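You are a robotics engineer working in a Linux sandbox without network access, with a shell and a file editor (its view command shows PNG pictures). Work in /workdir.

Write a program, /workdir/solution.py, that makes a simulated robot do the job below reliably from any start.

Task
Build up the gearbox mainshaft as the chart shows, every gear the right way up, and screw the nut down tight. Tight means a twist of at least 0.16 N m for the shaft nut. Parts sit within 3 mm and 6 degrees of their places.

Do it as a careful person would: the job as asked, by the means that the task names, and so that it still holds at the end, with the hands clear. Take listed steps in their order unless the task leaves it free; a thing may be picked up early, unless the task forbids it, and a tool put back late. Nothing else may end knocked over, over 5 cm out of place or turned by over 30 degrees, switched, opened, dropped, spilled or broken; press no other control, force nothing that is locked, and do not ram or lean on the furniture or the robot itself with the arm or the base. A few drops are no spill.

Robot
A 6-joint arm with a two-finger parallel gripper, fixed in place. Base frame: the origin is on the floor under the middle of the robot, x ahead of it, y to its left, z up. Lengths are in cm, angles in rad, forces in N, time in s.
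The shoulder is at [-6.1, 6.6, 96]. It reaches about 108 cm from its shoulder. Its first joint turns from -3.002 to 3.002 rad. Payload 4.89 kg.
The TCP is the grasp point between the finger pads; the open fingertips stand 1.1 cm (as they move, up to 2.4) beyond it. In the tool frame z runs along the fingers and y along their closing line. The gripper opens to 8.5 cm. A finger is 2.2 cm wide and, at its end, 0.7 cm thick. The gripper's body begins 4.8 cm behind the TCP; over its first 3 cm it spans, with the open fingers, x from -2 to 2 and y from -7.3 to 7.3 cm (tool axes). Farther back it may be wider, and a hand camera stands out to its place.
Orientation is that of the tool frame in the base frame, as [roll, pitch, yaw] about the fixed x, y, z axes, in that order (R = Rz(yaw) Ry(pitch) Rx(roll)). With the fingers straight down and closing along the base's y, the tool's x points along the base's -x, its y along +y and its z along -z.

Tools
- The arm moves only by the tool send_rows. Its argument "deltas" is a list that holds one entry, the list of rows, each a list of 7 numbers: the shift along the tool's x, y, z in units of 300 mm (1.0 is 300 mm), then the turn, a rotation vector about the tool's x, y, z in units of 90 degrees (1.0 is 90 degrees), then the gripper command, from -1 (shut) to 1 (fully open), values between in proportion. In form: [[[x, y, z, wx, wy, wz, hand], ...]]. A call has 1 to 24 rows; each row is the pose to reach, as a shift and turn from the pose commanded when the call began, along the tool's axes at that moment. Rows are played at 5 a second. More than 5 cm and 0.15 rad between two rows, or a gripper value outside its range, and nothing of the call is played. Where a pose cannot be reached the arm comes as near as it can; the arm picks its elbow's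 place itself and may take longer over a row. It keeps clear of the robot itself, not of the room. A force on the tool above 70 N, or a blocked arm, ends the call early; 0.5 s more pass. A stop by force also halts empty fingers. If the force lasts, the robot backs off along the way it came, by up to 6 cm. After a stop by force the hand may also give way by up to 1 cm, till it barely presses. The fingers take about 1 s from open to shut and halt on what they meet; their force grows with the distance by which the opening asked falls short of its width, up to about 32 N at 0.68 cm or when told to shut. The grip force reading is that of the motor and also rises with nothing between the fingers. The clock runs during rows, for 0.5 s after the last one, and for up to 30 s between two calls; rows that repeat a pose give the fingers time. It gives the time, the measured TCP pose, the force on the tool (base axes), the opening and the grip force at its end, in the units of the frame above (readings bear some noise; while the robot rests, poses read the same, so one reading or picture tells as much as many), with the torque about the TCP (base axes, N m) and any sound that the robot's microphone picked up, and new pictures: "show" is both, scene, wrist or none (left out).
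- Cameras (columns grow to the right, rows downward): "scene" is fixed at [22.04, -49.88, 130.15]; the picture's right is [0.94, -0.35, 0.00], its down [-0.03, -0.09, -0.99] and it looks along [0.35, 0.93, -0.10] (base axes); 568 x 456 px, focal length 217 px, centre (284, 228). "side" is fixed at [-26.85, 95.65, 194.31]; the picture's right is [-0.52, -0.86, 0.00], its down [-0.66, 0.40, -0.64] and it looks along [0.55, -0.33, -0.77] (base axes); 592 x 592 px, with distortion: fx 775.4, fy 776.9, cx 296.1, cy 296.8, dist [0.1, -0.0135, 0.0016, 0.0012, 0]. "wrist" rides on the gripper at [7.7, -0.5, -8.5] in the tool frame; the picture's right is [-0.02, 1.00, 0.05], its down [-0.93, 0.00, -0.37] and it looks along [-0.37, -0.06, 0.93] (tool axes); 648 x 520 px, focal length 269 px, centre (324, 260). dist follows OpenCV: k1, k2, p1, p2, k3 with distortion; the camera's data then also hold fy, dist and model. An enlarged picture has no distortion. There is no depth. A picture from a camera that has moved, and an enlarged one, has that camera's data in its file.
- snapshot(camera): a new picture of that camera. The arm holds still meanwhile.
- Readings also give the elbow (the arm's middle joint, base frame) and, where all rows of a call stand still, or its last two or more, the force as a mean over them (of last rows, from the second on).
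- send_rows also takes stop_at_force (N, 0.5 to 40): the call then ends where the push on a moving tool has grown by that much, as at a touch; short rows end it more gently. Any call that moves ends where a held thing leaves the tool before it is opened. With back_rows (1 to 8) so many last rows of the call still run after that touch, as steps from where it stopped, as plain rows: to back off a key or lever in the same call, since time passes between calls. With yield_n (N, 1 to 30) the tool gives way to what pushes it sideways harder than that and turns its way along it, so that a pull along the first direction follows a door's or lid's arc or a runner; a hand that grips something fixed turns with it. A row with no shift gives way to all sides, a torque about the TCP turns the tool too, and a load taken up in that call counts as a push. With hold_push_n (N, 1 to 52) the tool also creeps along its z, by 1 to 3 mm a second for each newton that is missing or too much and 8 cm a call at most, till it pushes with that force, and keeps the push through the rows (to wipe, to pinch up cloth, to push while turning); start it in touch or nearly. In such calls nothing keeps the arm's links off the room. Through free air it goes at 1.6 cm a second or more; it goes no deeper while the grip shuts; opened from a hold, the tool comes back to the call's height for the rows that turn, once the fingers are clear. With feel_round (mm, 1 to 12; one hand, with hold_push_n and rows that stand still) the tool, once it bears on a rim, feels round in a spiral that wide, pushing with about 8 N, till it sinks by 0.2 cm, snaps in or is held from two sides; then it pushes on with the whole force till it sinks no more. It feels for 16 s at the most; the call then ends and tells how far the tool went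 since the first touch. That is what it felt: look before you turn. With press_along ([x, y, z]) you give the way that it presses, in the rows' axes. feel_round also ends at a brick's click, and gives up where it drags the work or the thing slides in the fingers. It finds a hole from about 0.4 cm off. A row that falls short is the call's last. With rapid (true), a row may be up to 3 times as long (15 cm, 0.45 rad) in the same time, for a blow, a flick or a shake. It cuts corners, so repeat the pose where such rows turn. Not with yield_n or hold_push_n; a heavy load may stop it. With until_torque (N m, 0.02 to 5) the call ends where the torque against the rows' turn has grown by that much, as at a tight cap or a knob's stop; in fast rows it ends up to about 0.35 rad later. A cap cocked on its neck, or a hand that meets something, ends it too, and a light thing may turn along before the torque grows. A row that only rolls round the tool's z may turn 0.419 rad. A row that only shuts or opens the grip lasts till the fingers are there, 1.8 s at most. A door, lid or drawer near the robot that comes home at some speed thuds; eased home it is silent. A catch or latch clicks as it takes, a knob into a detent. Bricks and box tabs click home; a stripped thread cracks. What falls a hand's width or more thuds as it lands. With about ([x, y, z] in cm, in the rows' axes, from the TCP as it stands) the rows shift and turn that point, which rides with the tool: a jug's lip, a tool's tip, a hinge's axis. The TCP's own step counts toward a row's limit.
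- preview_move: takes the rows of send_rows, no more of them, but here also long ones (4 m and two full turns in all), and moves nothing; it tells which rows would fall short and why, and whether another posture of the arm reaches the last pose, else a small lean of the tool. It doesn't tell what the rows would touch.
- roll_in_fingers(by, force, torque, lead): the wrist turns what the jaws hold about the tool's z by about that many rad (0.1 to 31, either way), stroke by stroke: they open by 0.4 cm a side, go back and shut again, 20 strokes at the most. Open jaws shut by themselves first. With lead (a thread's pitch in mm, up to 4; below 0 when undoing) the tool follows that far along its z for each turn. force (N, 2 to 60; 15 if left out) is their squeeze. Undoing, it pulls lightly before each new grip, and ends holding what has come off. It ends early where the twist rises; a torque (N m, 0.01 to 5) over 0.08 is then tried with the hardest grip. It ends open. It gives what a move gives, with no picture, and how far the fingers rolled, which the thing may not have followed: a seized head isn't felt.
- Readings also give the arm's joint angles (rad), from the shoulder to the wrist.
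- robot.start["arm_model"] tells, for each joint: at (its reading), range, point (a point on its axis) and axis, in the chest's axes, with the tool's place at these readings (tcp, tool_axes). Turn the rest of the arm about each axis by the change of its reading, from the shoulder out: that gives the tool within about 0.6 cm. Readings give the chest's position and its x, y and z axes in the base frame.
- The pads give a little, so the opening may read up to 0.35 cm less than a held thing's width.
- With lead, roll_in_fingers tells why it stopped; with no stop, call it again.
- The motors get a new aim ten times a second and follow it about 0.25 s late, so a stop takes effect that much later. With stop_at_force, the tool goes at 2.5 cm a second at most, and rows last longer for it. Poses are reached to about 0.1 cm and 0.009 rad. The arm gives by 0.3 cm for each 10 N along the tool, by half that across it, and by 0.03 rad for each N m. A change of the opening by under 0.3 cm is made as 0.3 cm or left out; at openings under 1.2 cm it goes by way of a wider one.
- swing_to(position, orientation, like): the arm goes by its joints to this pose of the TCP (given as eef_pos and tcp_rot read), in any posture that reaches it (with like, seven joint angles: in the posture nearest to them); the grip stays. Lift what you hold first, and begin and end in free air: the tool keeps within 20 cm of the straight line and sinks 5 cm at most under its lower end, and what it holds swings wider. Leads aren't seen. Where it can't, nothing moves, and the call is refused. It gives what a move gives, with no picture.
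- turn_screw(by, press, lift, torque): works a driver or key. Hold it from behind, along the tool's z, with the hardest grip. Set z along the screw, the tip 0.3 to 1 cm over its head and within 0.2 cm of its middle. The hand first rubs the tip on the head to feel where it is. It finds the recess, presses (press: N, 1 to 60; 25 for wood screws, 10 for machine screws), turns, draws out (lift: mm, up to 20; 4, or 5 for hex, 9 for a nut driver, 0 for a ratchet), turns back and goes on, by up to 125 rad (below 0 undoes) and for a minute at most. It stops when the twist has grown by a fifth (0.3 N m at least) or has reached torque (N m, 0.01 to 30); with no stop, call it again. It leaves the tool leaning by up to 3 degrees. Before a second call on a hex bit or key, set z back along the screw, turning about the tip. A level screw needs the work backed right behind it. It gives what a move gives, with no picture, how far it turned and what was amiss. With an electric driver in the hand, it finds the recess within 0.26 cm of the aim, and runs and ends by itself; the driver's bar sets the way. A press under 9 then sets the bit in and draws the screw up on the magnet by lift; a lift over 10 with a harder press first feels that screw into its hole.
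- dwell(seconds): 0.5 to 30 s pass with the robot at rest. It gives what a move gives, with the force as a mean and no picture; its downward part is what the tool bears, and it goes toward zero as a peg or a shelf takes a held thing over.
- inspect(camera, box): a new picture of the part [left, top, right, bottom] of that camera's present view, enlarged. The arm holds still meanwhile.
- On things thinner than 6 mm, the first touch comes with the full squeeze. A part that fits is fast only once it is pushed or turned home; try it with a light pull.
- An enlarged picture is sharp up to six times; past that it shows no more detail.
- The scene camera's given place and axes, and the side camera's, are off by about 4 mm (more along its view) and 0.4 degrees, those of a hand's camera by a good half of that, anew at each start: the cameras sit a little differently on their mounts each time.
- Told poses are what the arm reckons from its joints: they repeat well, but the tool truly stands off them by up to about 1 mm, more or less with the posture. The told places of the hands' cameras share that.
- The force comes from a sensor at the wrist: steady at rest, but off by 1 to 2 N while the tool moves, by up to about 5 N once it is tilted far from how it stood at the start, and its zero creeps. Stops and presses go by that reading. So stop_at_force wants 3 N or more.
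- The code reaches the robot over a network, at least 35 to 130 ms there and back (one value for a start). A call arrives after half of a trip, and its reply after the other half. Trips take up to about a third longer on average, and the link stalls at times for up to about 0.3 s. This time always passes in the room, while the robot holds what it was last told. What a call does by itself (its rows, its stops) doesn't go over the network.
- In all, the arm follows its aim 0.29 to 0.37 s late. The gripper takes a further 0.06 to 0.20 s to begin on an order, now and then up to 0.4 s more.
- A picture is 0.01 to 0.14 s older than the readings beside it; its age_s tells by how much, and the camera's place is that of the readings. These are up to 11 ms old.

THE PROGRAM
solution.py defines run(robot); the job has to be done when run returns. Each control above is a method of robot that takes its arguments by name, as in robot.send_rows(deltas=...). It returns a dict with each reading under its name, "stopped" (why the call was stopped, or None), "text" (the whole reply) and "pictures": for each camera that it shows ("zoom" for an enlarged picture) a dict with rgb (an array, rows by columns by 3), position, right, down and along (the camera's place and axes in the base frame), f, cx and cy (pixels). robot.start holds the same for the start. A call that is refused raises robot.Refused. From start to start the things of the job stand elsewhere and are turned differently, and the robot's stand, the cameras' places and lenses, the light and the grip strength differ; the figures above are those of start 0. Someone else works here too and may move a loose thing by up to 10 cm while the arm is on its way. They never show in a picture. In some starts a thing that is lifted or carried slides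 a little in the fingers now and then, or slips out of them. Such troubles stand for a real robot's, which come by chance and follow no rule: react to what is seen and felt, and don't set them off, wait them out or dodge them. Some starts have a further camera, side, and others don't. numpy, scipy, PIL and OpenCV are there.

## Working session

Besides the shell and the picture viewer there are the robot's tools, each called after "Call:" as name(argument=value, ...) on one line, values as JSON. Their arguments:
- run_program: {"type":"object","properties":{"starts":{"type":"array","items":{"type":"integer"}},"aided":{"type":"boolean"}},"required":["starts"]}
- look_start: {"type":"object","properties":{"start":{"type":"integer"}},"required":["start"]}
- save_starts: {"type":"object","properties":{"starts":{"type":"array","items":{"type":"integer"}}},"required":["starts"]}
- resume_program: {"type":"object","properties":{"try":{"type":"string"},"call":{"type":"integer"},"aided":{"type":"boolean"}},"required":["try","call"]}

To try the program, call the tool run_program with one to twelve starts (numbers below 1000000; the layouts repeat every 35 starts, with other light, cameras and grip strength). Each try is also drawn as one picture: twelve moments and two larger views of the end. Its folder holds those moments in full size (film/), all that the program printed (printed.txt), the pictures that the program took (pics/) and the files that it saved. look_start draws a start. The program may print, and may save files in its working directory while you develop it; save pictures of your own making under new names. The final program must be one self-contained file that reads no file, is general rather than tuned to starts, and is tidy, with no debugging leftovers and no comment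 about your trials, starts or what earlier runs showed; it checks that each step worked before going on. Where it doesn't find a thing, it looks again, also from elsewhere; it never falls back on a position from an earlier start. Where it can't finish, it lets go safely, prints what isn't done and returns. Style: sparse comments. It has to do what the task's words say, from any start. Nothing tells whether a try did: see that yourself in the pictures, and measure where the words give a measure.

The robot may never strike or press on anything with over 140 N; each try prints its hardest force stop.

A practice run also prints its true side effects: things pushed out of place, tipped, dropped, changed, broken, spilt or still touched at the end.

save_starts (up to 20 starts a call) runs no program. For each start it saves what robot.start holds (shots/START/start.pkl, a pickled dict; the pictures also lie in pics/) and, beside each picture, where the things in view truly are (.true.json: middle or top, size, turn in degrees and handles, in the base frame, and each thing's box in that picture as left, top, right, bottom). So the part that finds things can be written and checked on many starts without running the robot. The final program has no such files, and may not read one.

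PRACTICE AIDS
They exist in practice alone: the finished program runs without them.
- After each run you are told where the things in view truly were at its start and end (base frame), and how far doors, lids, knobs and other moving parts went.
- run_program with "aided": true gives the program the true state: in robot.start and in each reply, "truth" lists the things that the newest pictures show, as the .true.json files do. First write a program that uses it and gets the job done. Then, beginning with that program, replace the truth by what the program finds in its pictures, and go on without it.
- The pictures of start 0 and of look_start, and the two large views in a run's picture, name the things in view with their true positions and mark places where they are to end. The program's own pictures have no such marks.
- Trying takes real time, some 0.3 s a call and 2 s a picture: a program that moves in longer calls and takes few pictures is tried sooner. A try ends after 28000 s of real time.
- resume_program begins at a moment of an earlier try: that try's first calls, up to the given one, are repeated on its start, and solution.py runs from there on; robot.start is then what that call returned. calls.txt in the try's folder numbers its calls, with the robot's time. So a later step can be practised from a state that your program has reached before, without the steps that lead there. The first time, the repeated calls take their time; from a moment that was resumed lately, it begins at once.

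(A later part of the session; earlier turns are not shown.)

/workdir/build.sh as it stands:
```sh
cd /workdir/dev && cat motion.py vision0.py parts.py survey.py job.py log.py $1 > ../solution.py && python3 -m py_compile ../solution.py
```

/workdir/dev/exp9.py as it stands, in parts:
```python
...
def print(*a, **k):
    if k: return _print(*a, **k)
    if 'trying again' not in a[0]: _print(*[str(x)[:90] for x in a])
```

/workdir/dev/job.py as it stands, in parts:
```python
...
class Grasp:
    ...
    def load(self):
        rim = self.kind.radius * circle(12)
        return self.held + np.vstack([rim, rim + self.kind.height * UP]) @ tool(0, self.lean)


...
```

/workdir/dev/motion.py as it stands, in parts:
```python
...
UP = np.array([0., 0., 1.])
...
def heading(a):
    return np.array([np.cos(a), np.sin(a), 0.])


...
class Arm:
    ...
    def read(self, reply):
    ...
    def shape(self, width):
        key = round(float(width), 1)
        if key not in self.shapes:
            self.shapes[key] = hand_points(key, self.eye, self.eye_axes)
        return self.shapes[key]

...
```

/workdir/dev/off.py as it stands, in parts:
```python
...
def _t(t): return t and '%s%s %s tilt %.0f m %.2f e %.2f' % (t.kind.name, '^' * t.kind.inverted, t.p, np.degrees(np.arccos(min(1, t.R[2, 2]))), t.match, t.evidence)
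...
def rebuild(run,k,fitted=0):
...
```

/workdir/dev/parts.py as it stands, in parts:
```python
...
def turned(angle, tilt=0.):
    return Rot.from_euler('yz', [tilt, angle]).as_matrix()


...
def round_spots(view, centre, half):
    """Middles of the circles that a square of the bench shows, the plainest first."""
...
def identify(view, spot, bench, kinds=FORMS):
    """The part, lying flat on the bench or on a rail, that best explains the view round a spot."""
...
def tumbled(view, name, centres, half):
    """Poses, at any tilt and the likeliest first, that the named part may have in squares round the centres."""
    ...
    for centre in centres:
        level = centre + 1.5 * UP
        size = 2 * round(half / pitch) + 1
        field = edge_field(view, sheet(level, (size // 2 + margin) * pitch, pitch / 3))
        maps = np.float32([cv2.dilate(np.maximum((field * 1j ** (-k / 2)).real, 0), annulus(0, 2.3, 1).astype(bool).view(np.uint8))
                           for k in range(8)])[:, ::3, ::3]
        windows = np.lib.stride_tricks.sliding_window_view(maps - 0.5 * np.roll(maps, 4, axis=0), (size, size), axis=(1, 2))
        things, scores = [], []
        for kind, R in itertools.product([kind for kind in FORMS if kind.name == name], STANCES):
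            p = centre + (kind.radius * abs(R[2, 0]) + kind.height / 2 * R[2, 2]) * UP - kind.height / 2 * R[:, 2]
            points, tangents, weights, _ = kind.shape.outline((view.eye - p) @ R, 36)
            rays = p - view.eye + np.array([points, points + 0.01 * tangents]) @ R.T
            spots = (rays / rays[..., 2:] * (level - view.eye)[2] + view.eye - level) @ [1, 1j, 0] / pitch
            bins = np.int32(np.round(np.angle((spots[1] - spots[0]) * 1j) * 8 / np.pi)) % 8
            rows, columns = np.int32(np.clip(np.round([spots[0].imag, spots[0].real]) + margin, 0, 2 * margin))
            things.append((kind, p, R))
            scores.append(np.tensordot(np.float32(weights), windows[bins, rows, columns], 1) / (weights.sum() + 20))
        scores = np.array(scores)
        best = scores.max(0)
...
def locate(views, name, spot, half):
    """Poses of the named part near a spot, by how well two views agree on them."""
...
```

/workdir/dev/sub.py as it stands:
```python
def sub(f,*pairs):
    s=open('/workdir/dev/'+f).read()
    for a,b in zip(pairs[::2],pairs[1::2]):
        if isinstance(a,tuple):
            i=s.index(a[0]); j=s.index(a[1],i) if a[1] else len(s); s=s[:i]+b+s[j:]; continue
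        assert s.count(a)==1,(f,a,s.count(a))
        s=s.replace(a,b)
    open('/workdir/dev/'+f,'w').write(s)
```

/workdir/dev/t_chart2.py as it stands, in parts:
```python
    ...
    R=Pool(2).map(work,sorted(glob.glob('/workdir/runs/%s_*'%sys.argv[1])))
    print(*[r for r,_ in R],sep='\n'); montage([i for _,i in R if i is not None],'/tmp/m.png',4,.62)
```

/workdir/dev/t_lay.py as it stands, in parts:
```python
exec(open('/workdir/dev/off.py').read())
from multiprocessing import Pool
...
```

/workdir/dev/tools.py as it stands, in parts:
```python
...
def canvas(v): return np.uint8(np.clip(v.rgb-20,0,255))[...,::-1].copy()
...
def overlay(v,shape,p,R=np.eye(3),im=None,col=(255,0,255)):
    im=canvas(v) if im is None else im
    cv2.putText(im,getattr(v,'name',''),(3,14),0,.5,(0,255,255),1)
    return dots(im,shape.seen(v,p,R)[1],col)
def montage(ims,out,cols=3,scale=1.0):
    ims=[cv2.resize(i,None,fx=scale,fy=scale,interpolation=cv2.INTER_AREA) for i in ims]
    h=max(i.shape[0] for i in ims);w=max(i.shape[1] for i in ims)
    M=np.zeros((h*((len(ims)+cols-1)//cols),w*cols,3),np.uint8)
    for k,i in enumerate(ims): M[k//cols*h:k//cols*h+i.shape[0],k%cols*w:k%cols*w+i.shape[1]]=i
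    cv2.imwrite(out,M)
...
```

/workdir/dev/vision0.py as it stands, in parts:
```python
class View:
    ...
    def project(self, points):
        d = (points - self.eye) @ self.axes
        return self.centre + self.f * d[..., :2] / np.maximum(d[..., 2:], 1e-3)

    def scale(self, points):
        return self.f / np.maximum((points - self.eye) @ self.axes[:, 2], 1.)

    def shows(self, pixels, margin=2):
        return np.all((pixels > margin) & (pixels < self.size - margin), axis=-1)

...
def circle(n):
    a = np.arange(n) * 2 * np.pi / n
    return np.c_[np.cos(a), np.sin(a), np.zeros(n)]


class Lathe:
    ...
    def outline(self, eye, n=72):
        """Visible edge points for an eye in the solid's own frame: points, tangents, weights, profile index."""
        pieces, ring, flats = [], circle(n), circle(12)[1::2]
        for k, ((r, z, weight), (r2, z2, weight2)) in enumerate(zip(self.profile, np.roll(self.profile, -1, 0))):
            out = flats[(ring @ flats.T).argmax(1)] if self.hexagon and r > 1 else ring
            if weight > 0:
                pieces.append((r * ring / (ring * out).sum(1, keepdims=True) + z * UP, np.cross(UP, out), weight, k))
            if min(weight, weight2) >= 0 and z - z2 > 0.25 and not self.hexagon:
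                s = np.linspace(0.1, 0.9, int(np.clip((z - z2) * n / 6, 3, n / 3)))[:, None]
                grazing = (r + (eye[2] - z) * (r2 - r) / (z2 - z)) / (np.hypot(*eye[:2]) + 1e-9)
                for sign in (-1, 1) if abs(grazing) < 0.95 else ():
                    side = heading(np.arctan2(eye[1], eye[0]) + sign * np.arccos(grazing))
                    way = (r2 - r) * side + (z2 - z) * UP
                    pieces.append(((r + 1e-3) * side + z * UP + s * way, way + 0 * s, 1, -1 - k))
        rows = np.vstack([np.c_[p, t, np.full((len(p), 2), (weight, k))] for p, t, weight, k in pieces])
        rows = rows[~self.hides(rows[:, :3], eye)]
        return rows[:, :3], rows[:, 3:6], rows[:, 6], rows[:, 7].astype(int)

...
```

```bash
cd /workdir && cat > /tmp/c.py <<'EOF'
exec(open('/workdir/dev/off.py').read())
j=rebuild('030',114); b=j.bench; P=np.array([84.3,-28.3,75.26]); ims=[]; F=[]
fs=sorted(glob.glob('runs/030_start114/pics/*_zoom.json'),key=lambda f:int(f.split('/')[-1].split('_')[0]))
for f in fs[125:]:
    v=V(f,b.mount)
    if v.shows(v.project(P[None]),30)[0]:
        u=v.project(P); s=v.scale(P); F.append(f)
        im=cv2.resize(cv2.getRectSubPix(canvas(v),(int(6*s),int(6*s)),tuple(map(float,u))),(240,240),interpolation=cv2.INTER_CUBIC); cv2.putText(im,'%s %.0f'%(v.name[:4],s),(3,14),0,.5,(0,255,255),1); ims.append(im)
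print(len(fs),len(ims)); montage(ims[:15],'/tmp/m.png',5,.8); pickle.dump(F,open('/tmp/F.pkl','wb'))
EOF
python3 /tmp/c.py
```

```text
433 15
```

View /tmp/m.png

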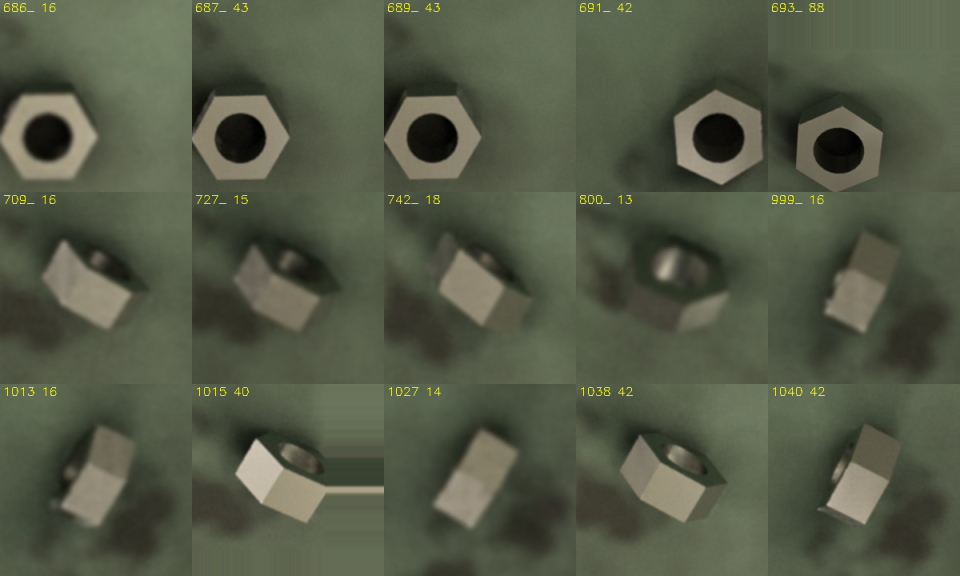

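```bash
cd /workdir && python3 - <<'EOF'
exec(open('dev/sub.py').read())
sub('vision0.py',("            if min(weight, weight2) >= 0 and z - z2 > 0.25 and not self.hexagon:","        rows = np.vstack([np.c_[p, t"),
"""            if min(weight, weight2) < 0 or z - z2 <= 0.25:
                continue
            s = np.linspace(0.1, 0.9, int(np.clip((z - z2) * n / 6, 3, n / 3)))[:, None]
            grazing = (r + (eye[2] - z) * (r2 - r) / (z2 - z)) / (np.hypot(*eye[:2]) + 1e-9)
            if self.hexagon:
                pieces += [(1.155 * r * corner + z * s * UP, UP + 0 * s, 1 - eye[2] ** 2 / (eye @ eye), -1 - k) for corner in circle(6)]
            elif abs(grazing) < 0.95:
                for sign in (-1, 1):
                    side = heading(np.arctan2(eye[1], eye[0]) + sign * np.arccos(grazing))
                    way = (r2 - r) * side + (z2 - z) * UP
                    pieces.append(((r + 1e-3) * side + z * UP + s * way, way + 0 * s, 1, -1 - k))
""")
sub('parts.py',"""STANCES):
            p = centre""","""STANCES):
            R = R @ turned(np.pi / 6) if kind.shape.hexagon else R
            p = centre""")
EOF
cat > /tmp/c.py <<'EOF'
exec(open('/workdir/dev/off.py').read())
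j=rebuild('030',114); b=j.bench; P=np.array([84.3,-28.3,75.26]); F=pickle.load(open('/tmp/F.pkl','rb')); Vs=[V(f,b.mount) for f in F]; c=np.array([86.16,-29.17,b.shaft[2]]); ims=[]
for v in Vs[:5]: print(_t(identify(v,round_spots(v,c,3)[0],c[2])))
for v in Vs[5:]:
    T=tumbled(v,'shaft nut',[c,*(c+10.5*circle(8))],5.5); T=sorted(T,key=lambda t:-t.evidence-.8*t.R[2,2])
    spots=[]
    for t in T:
        if all(np.linalg.norm(t.middle-s.middle)>1.5 for s in spots): spots.append(t)
    k=[i for i,t in enumerate(spots) if np.linalg.norm(t.middle-P)<2]
    print(v.name,k,[_t(spots[i]) for i in k[:1]],'| best other',next(_t(t) for i,t in enumerate(spots) if i not in k))
t=locate(Vs[-2:],'shaft nut',np.r_[P[:2]+.5,c[2]],2)[0]; print(_t(t),t.middle-P,t.R[2])
montage([overlay(v,t.kind.shape,t.p,t.R) for v in Vs[-2:]],'/tmp/m.png',2,.7)
EOF
python3 /tmp/c.py
```

```text
shaft nut [ 86.12 -29.14  73.91] tilt 0 m 0.66 e 0.77
shaft nut [ 86.12 -29.14  73.91] tilt 0 m 0.86 e 1.28
shaft nut [ 86.15 -29.15  73.91] tilt 0 m 0.85 e 1.25
shaft nut [ 86.15 -29.12  73.91] tilt 0 m 0.84 e 1.24
shaft nut [ 86.2  -29.16  73.92] tilt 0 m 0.86 e 1.27
709_zoom. [6] ['shaft nut [ 84.17 -28.32  74.48] tilt 72 m 0.52 e 0.51'] | best other shaft nut [ 94.77 -24.47  74.99] tilt 71 m 0.72 e 1.12
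727_zoom. [5] ['shaft nut [ 84.76 -28.39  75.41] tilt 90 m 0.58 e 0.67'] | best other shaft nut [ 80.22 -38.41  74.94] tilt 83 m 0.81 e 1.40
742_zoom. [4] ['shaft nut [ 83.81 -28.23  75.37] tilt 77 m 0.58 e 0.70'] | best other shaft nut [ 94.89 -24.    75.32] tilt 68 m 0.68 e 1.01
800_zoom. [5, 6] ['shaft nut [ 84.85 -28.34  75.16] tilt 90 m 0.61 e 0.71'] | best other shaft nut [ 72.82 -32.3   75.08] tilt 82 m 0.78 e 1.02
999_zoom. [4] ['shaft nut [ 83.64 -28.14  75.51] tilt 84 m 0.68 e 1.00'] | best other shaft nut [ 93.35 -25.96  74.98] tilt 66 m 0.71 e 1.01
1013_zoom. [6] ['shaft nut [ 83.47 -28.07  75.59] tilt 91 m 0.60 e 0.54'] | best other shaft nut [ 95.07 -23.68  74.93] tilt 61 m 0.68 e 1.01
1015_zoom. [2] ['shaft nut [ 84.71 -28.44  75.47] tilt 90 m 0.78 e 0.99'] | best other shaft nut [ 84.65 -42.77  75.09] tilt 77 m 0.70 e 0.99
1027_zoom. [0, 6, 7] ['shaft nut [ 83.64 -27.99  75.59] tilt 85 m 0.84 e 1.49'] | best other shaft nut [ 94.79 -25.81  75.14] tilt 57 m 0.69 e 1.03
1038_zoom. [0, 2, 3] ['shaft nut [ 84.76 -28.38  75.46] tilt 90 m 0.75 e 1.18'] | best other shaft nut [ 79.98 -37.21  75.02] tilt 85 m 0.58 e 0.21
1040_zoom. [0, 2, 3] ['shaft nut [ 84.76 -28.28  75.45] tilt 90 m 0.68 e 1.00'] | best other shaft nut [ 81.59 -34.46  75.2 ] tilt 67 m 0.45 e 0.23
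shaft nut [ 83.53 -28.18  75.29] tilt 90 m 0.57 e 0.47 [-0.13  0.04  0.04] [-0.87  0.5   0.01]
```

```bash
cd /workdir && cat build.sh && wc -l dev/*.py && cat dev/survey.py
```

```text
cd /workdir/dev && cat motion.py vision0.py parts.py survey.py job.py log.py $1 > ../solution.py && python3 -m py_compile ../solution.py
    90 dev/base.py
    18 dev/bias.py
    18 dev/dbg.py
    17 dev/drops.py
    70 dev/exp1.py
    17 dev/exp10.py
    16 dev/exp11.py
    89 dev/exp2.py
    55 dev/exp3.py
     6 dev/exp4.py
    10 dev/exp5.py
    27 dev/exp6.py
    65 dev/exp7.py
    32 dev/exp8.py
    24 dev/exp9.py
   487 dev/job.py
   281 dev/job_old.py
     9 dev/last.py
    22 dev/lint.py
    39 dev/log.py
    35 dev/meas.py
   265 dev/motion.py
    16 dev/off.py
    22 dev/ortho_all.py
    23 dev/ov.py
   252 dev/parts.py
    14 dev/slips.py
  1611 dev/solution_030.py
     2 dev/st.py
     8 dev/sub.py
    16 dev/summ.py
   302 dev/survey.py
    23 dev/t_chart.py
    17 dev/t_chart2.py
    22 dev/t_find.py
    13 dev/t_held.py
    27 dev/t_lay.py
    20 dev/t_loc.py
    38 dev/t_parts.py
    15 dev/t_place.py
     8 dev/t_plate.py
    11 dev/t_plate2.py
    21 dev/t_rail.py
    21 dev/t_seat.py
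     9 dev/t_self.py
    28 dev/t_shaft.py
    11 dev/t_shaft2.py
    21 dev/t_tum.py
    28 dev/t_view.py
    69 dev/tools.py
    25 dev/u.py
   271 dev/vision0.py
  4656 total


class Trouble(Exception):
    pass


class Bench:
    """What the hand's camera has found: the shaft, the fixed things round it and the loose parts."""

    def __init__(self, robot, arm):
        self.robot, self.arm = robot, arm
        self.lens = View(robot.start['pictures']['wrist'])
        self.mount = np.zeros(6)
        self.shaft = self.way = self.room = None
        self.things, self.places, self.screens, self.doubts = [], [], [], []

    def pixels(self, points, p, R):
        d = ((points - p) @ R - self.arm.eye) @ self.arm.eye_axes
        return self.lens.centre + self.lens.f * d[:, :2] / np.maximum(d[:, 2:], 1e-3)

    def snapshot(self):
        return View(self.robot.snapshot(camera='wrist')['pictures']['wrist'], self.mount)

    def zoom(self, centre, radius, height=0.):
        rim = centre + radius * circle(12)
        size = self.lens.size
        pixels = np.clip(self.pixels(np.vstack([rim, rim + height * UP]), self.arm.p, self.arm.R), 0, size)
        half = size / 2 * np.clip((np.ptp(pixels, axis=0) / size).max(), 1 / 6, 1)
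        middle = np.clip((pixels.min(0) + pixels.max(0)) / 2, half, size - half)
        box = [int(round(edge)) for edge in np.r_[middle - half, middle + half]]
        return View(self.robot.inspect(camera='wrist', box=box)['pictures']['zoom'], self.mount, self.screens)

    def sees(self, p, R, centre, radius, flattest=0.75):
        """Whether a disc of the bench is well in view: past the fingers and, if it is small, past the shaft."""
        eye, rim = p + R @ self.arm.eye, centre + radius * circle(12)
        rays, slant = (rim - eye) @ R, np.hypot(*(eye - centre)[:2]) / (eye - centre)[2]
        return (self.lens.shows(self.pixels(rim, p, R)).all() and np.all(-rays[:, 0] < 0.68 * rays[:, 2])
                and 0.15 * (radius < 8) <= slant < flattest and (radius > 8 or self.room.distance(np.linspace(centre, eye, 20)[5:]).min() > 2.5))

    def look(self, centre, radius, side=0., other=None):
        """An enlarged picture of a disc of the bench; side turns the viewpoint round it, and it keeps apart from the other view's."""
        arm = self.arm
        if side or not self.sees(arm.p, arm.R, centre, radius):
            poses = []
            for turn, slant, lean, distance in itertools.product(np.arange(-2, 2.1, 0.4), (0.2, 0.35, 0.5, 0.62, 0.75, 0.9), (-0.1, 0.1), (26, 40, 45)):
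                azimuth = radial(centre) + turn
                R, sight = tool(azimuth, slant + lean), tool(azimuth, slant)[:, 2]
                if not other or sight @ (centre - other.eye) < 0.96 * np.linalg.norm(centre - other.eye):
                    poses.append((abs(turn - side) + abs(slant - 0.3) + 10 * max(slant - 0.62, 0) + abs(distance - 41) / 30 + lean,
                                  centre - distance * sight - R @ arm.eye, R))
            if not any(self.sees(p, R, centre, radius, 1.3) and self.visit(p, R) for _, p, R in sorted(poses, key=lambda pose: pose[0])):
                return None
        return self.zoom(centre, radius, 2.5)

    def visit(self, p, R, margin=2.5):
        """Takes the open hand to a viewpoint, if it can get there."""
        q = inverse(p, R)
        if q is None or q[2] < 0.3 or self.arm.clearance(q, 8.5) < margin:
            return False
        self.arm.opening = 8.5
        return self.arm.travel(p, R, rest=2)

    def hover(self, eye, azimuth, lean=0.05):
        any(self.visit(eye - R @ self.arm.eye, R, 0) for R in (tool(azimuth, lean + more) for more in np.arange(0, 0.75, 0.08)))
        return self.snapshot()

    def find_shaft(self):
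        arm, level = self.arm, SHOULDER[2] - 21
        arm.opening, arm.room = 8.5, Room(level + 3)
        views = [View(self.robot.start['pictures'][name]) for name in ('wrist', 'scene')]
        facing = np.arctan2(*(arm.p - SHOULDER)[1::-1])
        for turn in (0., 0.7, -0.7, 1.4, -1.4):
            if turn:
                views.append(self.hover(SHOULDER + 38 * heading(facing + turn) + 32 * UP, facing + turn))
            spot = spot_plate(views, level)
            if spot is None:
                continue
            arm.room.put('shaft', spot, spot, 14, level + SHAFT_TOP + 1)
            azimuth = radial(spot) + turn / 2
            views += [self.hover(spot - 15 * heading(azimuth + side) + 43 * UP, azimuth) for side in (-0.9, 0.9)]
            plate = measure_plate(views[-2:], spot)
            if plate and self.measure_shaft(*plate):
                return
        raise Trouble('the shaft was not found')

    def measure_shaft(self, plate, way):
        """Views from all round fix both the shaft and how the camera sits on the hand."""
        arm, shaft, wide, close = self.arm, plate - PLATE[2] * UP, [], []
        arm.room.put('shaft', shaft, shaft, 2.5, shaft[2] + SHAFT_TOP + 0.8)
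        for turn, lean, *offset in ((0, 0, 0, 0, 5.5), (-1, 0, 3, 6, 4.5), (-2.1, 0, 0, 0, 5), (1, 0, 3, -6, 4.5), (2.1, 0, 0, 0, 5),
                                    (0.8, 0.77, 2, 0, 5), (0, 0.77, 2, 0, 5), (-0.8, 0.77, 2, 0, 5)):
            R = tool(radial(shaft) + turn, lean)
            p = shaft + SHAFT_TOP * UP - R @ offset
            if inverse(p, R) is not None:
                if not arm.travel(p, R, rest=4):
                    arm.line(arm.p + 8 * UP)
                    return False
                wide.append(self.snapshot())
                close.append(self.zoom(shaft + 20 * UP, 2, 9))
        match, shaft, mount = fit_shaft(wide, close, shaft)
        if match < 0.44:
            return False
        self.shaft, self.way, self.mount = shaft, way, mount
        self.room = room = arm.room = Room(shaft[2] + 3.5)
        for radius, top in ((0.8, SHAFT_TOP), (1.2, 22), (1.4, 14.5), (2.2, 4.4), (3.7, 2.5)):
            room.put(('shaft', top), shaft, shaft, radius, shaft[2] + top)
        room.put('set screw', shaft, shaft - 4.8 * way, 0.5, shaft[2] + 2.3)
        across = np.cross(UP, way)
        for k in range(-2, 3):
            middle = shaft + 2.35 * k * way
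            room.put(('plate', k), middle - 6.3 * across, middle + 6.3 * across, 1.4, shaft[2] + PLATE[2])
        for corner in itertools.product((-4.7, 4.7), (-6.2, 6.2)):
            bolt = shaft + corner[0] * way + corner[1] * across
            room.put(corner, bolt, bolt, 0.9, shaft[2] + 1.7)
        room.put_chart(*find_chart(wide, shaft, way), 22)
        self.screens.append((SHAFT, shaft))
        return True

    def check_chart(self):
        """The chart stands loose, so a part that falls may have pushed it."""
        azimuth = radial(self.shaft)
        views = [self.hover(self.shaft - 15 * heading(azimuth + side) + 43 * UP, azimuth + 0.3, 0.65) for side in (-1.2, 0, 1.2)]
        self.room.put_chart(*find_chart(views, self.shaft, self.way), 22)

    def occupy(self, thing):
        kind, profile, sway = thing.kind, thing.kind.shape.profile, np.hypot(*thing.R[:2, 2])
        for k, ring in enumerate((profile[profile[:, 0] > kind.radius - 0.3], profile[profile[:, 1] > kind.height - 0.5])):
            a, b = (thing.p + z * thing.R[:, 2] for z in (ring[:, 1].min(), ring[:, 1].max()))
            self.room.put((thing, k), a, b, ring[:, 0].max(), max(a[2], b[2]) + sway * ring[:, 0].max(), min(a[2], b[2]) - sway * ring[:, 0].max())

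    def add_to_stack(self, kind, seat):
        self.occupy(Thing(kind, self.shaft + seat * UP))
        self.screens.append((kind.shape, self.shaft + seat * UP))

    def keys(self):
        return [(thing, k) for thing in self.things for k in (0, 1)]

    def note(self, thing):
        for other in list(self.things):
            same = 1.5 * (other.kind.name == thing.kind.name) if thing.askew or other.askew else max(other.kind.radius, thing.kind.radius)
            if np.hypot(*(other.middle - thing.middle)[:2]) < same:
                self.forget(other)
        self.things.append(thing)
        self.occupy(thing)

    def forget(self, thing):
        self.things.remove(thing)
        del self.room.blocks[thing, 0], self.room.blocks[thing, 1]

    def round_shaft(self, p):
        return np.hypot(*(p - self.shaft)[:2]) < 2

    def examine(self, spot, side=0., kinds=FORMS):
        """Looks closely at a spot and notes the parts that lie there; a doubtful one gets a look from another side."""
        centre = np.r_[spot[:2], self.shaft[2]]
        view = self.look(centre, 5.2, side)
        things = [identify(view, spot, centre[2], kinds) for spot in round_spots(view, centre, 5)[:3]] if view else []
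        for thing in sorted(things, key=lambda thing: thing.evidence):
            known = any(other.kind is thing.kind and np.linalg.norm(other.p - thing.p) < 0.3 for other in self.things)
            if not known and thing.match > (0.62 if thing.kind.shape.hexagon else 0.52):
                if side or thing.match > 0.66:
                    self.note(thing)
                else:
                    self.examine(thing.p, 0.4)

    def scan(self, centres, side=0.):
        """Looks over squares of the bench for parts that aren't noted yet."""
        views = []
        for centre in centres:
            view = self.look(centre, 16, side)
            if view is None:
                continue
            views.append(view)
            for spot in round_spots(view, centre, 21)[:30]:
                if self.room.distance(np.array([[*spot[:2], self.shaft[2]]]), skip=('bench',))[0] > 0.5:
                    thing = identify(view, spot, self.shaft[2])
                    if thing.match > 0.42:
                        self.examine(thing.p)
        return views

    def squares(self, depths, offsets):
        return [self.shaft + depth * self.way + offset * np.cross(UP, self.way) for offset in offsets for depth in depths]

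    def named(self, name):
        return [thing for thing in self.things if thing.kind.name == name]

    def missing(self, names):
        return Counter(names) - Counter(thing.kind.name for thing in self.things)

    def survey(self):
        names, views = [name for name, _ in CHART], self.scan(self.squares((-9, 10), (-39, -13, 13, 39)))
        for centre in self.squares((26,), (-24, 48, -48)):
            if self.missing(names):
                self.scan([centre])
        for name in Counter(thing.kind.name for thing in self.things) - Counter(names):
            doubtful = min(self.named(name), key=lambda thing: thing.match)
            self.forget(doubtful)
            self.examine(doubtful.p, -0.4, [kind for kind in FORMS if kind.name != name])
        self.seek(names, self.shaft)
        self.places = np.array([thing.p for thing in self.things]).reshape(-1, 3)
        raised = self.places[self.places[:, 2] > self.shaft[2] + 0.6]
        sides = np.sign((raised - self.shaft) @ np.cross(UP, self.way))
        for side in set(sides):
            a, b = find_rail(views, raised[sides == side], self.way)
            self.room.put(('rail', side), a, b, 0.8, self.shaft[2] + RAIL_TOP)
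            self.room.put(('rail foot', side), a, b, 1.6, self.shaft[2] + 0.4)

    def unexplained(self, thing, seat):
        """Whether a sighting is neither a noted part, nor one that is fitted below the seat, nor one that has twice led nowhere."""
        if self.round_shaft(thing.middle):
            return thing.p[2] > self.shaft[2] + seat - 0.4
        return (all(np.hypot(*(other.middle - thing.middle)[:2]) > (1.5 if other.kind.name == thing.kind.name else 0.3) for other in self.things)
                and sum(np.linalg.norm(thing.middle - spot) < 0.4 for spot in self.doubts) < 2)

    def can_rest(self, thing):
        """Whether a pose is neither sunk into fixed things nor in mid air."""
        points = thing.points()
        lowest = points[:, 2].min() - self.shaft[2]
        return self.round_shaft(thing.middle) or (lowest > -0.4 and self.room.distance(points, ('bench', *self.keys())).min() > -0.8
                                                  and min(lowest, self.room.distance(points, ('bench',)).min()) < 1.5)

    def size_up(self, name, spot, seat, half=2):
        """Looks from two sides for the named part, in any pose, near a spot; notes it if it is there."""
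        first = self.look(spot, half + 3.5, 0.7)
        views = [first, first and self.look(spot, half + 3.5, -0.7, first)]
        things = [thing for thing in locate(views, name, spot, half) if self.unexplained(thing, seat) and self.can_rest(thing)] if all(views) else []
        if things: log('size_up', spot, _t(things[0])); [keep('close', v, name, spot, list(_TRUTH[0]), []) for v in views]  #DEV
        if not things or things[0].match < 0.48 or things[0].evidence < 0.4:
            return False
        thing = things[0]
        if thing.R[2, 2] < (0.3 if thing.kind.inverted else 0) and (thing.kind.inverted or not thing.kind.teeth):
            thing.reverse()
        if thing.kind.radius * np.hypot(*thing.R[:2, 2]) < 0.28 and abs(thing.p[2] - self.shaft[2]) < 0.15:
            thing = Thing(thing.kind, np.r_[thing.p[:2], self.shaft[2]], turned(np.arctan2(thing.R[1, 0], thing.R[0, 0])))
        self.note(thing)
        return True

    def rummage(self, view, centre, name, seat, tried):
        """Follows up the likeliest signs of a part that doesn't lie flat."""
        leads, things = 0, tumbled(view, name, [centre, *(centre + 10.5 * circle(8))], 5.5)
        for thing in sorted(things, key=lambda thing: -thing.evidence - 0.8 * thing.R[2, 2]):
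            spot = np.r_[thing.middle[:2], self.shaft[2]]
            if (leads < 3 and thing.evidence > 0 and self.unexplained(thing, seat) and all(np.linalg.norm(spot - other) > 1.5 for other in tried)
                    and self.room.distance(thing.middle[None], ('bench', *self.keys()))[0] > -0.8):
                leads += 1
                tried.append(spot)
                if self.size_up(name, spot, seat):
                    return

    def seated(self, kind, height):
        """Whether the part is seen level at its height on the shaft, from either of two sides."""
        place, looks = self.shaft + height * UP, 0
        for turn in (0, 0.6, -0.6, 1.2, -1.2):
            R = tool(radial(place) + turn, 0.7)
            if looks < 2 and self.visit(place + kind.grip[2] * UP - 10 * R[:, 2], R, 0.5):
                looks += 1
                view = self.zoom(place - 0.5 * UP, kind.radius + 1, kind.height + 2)
                things = [Thing(kind, place + rise * UP, turned(angle)).fit(view, [0.1, 0.1, 0.2, 0, 0, kind.shape.hexagon], (0.2, 0.12, 0.08, 0.05, 0.04))
                          for rise in (0, 0.3, 0.6, 0.9) for angle in np.radians([0, 15, 30, 45] if kind.shape.hexagon else [0])]
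                seen = max(things, key=lambda thing: thing.match)
                log('  SEATED', seen.p - place, 'm %.2f' % seen.match, true(kind, place)); keep('seat', view, kind.name, place, 0)  #DEV
                if seen.match > 0.6 and np.linalg.norm(seen.p - place) < 0.24:
                    return True
        return False

    def search_shaft(self, name, seat):
        """A part that came loose over the shaft may hang on a step or sit cocked."""
        heights = [step for step in (27, 21.5, 14.2, seat + 3.4) if step > seat + 2] + [seat]
        any(self.size_up(name, self.shaft + height * UP, seat, 3) for height in heights if height < SHAFT_TOP)

    def seek(self, names, near, seat=SHAFT_TOP):
        """Searches outward from a place, and again from other sides, till the named parts are all noted."""
        centres = sorted(self.squares((-14, 0, 14, 28), (-46, -23, 0, 23, 46)), key=lambda centre: np.linalg.norm(centre - near))
        tried = []
        for k, (side, centre) in enumerate(itertools.product((0.7, -0.7), [np.r_[near[:2], self.shaft[2]]] + centres)):
            for name in self.missing(names) if k == (0 if self.round_shaft(near) and near[2] < self.shaft[2] + SHAFT_TOP else 1) else ():
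                self.search_shaft(name, seat)
            if not self.missing(names):
                break
            known = list(self.things)
            for view in self.scan([centre], side):
                for thing in [thing for thing in self.things if thing not in known]:
                    self.forget(thing)
                    if not self.size_up(thing.kind.name, np.r_[thing.p[:2], centre[2]], seat) and thing.match > 0.65:
                        self.note(thing)
                for name in self.missing(names):
                    self.rummage(view, centre, name, seat, tried)

    def free_places(self, kind):
        """Places to lay a part down, with most room first: on a rail for a thin one, else amid where the parts lay."""
        if kind.height < 0.5:
            return [place for place in self.places if place[2] > self.shaft[2] + 0.6 and
                    all(np.hypot(*(thing.p - place)[:2]) > thing.kind.radius + kind.radius + 0.5 for thing in self.things)]
        spots = sheet(self.shaft, 50, 2.).reshape(-1, 3)
        spots = spots[(Delaunay(self.places[:, :2]).find_simplex(spots[:, :2]) >= 0) & (np.abs(np.hypot(*(spots - SHOULDER)[:, :2].T) - 68) < 14)]

        def room(spot):
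            approach = spot - np.arange(0, 17, 2)[:, None] * heading(radial(spot))
            return min((self.room.distance(approach, ('bench',)) - np.r_[max(kind.radius, 3) + 2, np.full(8, 4)]).min(),
                       np.linalg.norm(approach - self.shaft, axis=1).min() - 13)

        return sorted(spots[self.room.distance(spots, ('bench',)) > kind.radius + 1], key=room, reverse=True)[:25]
```

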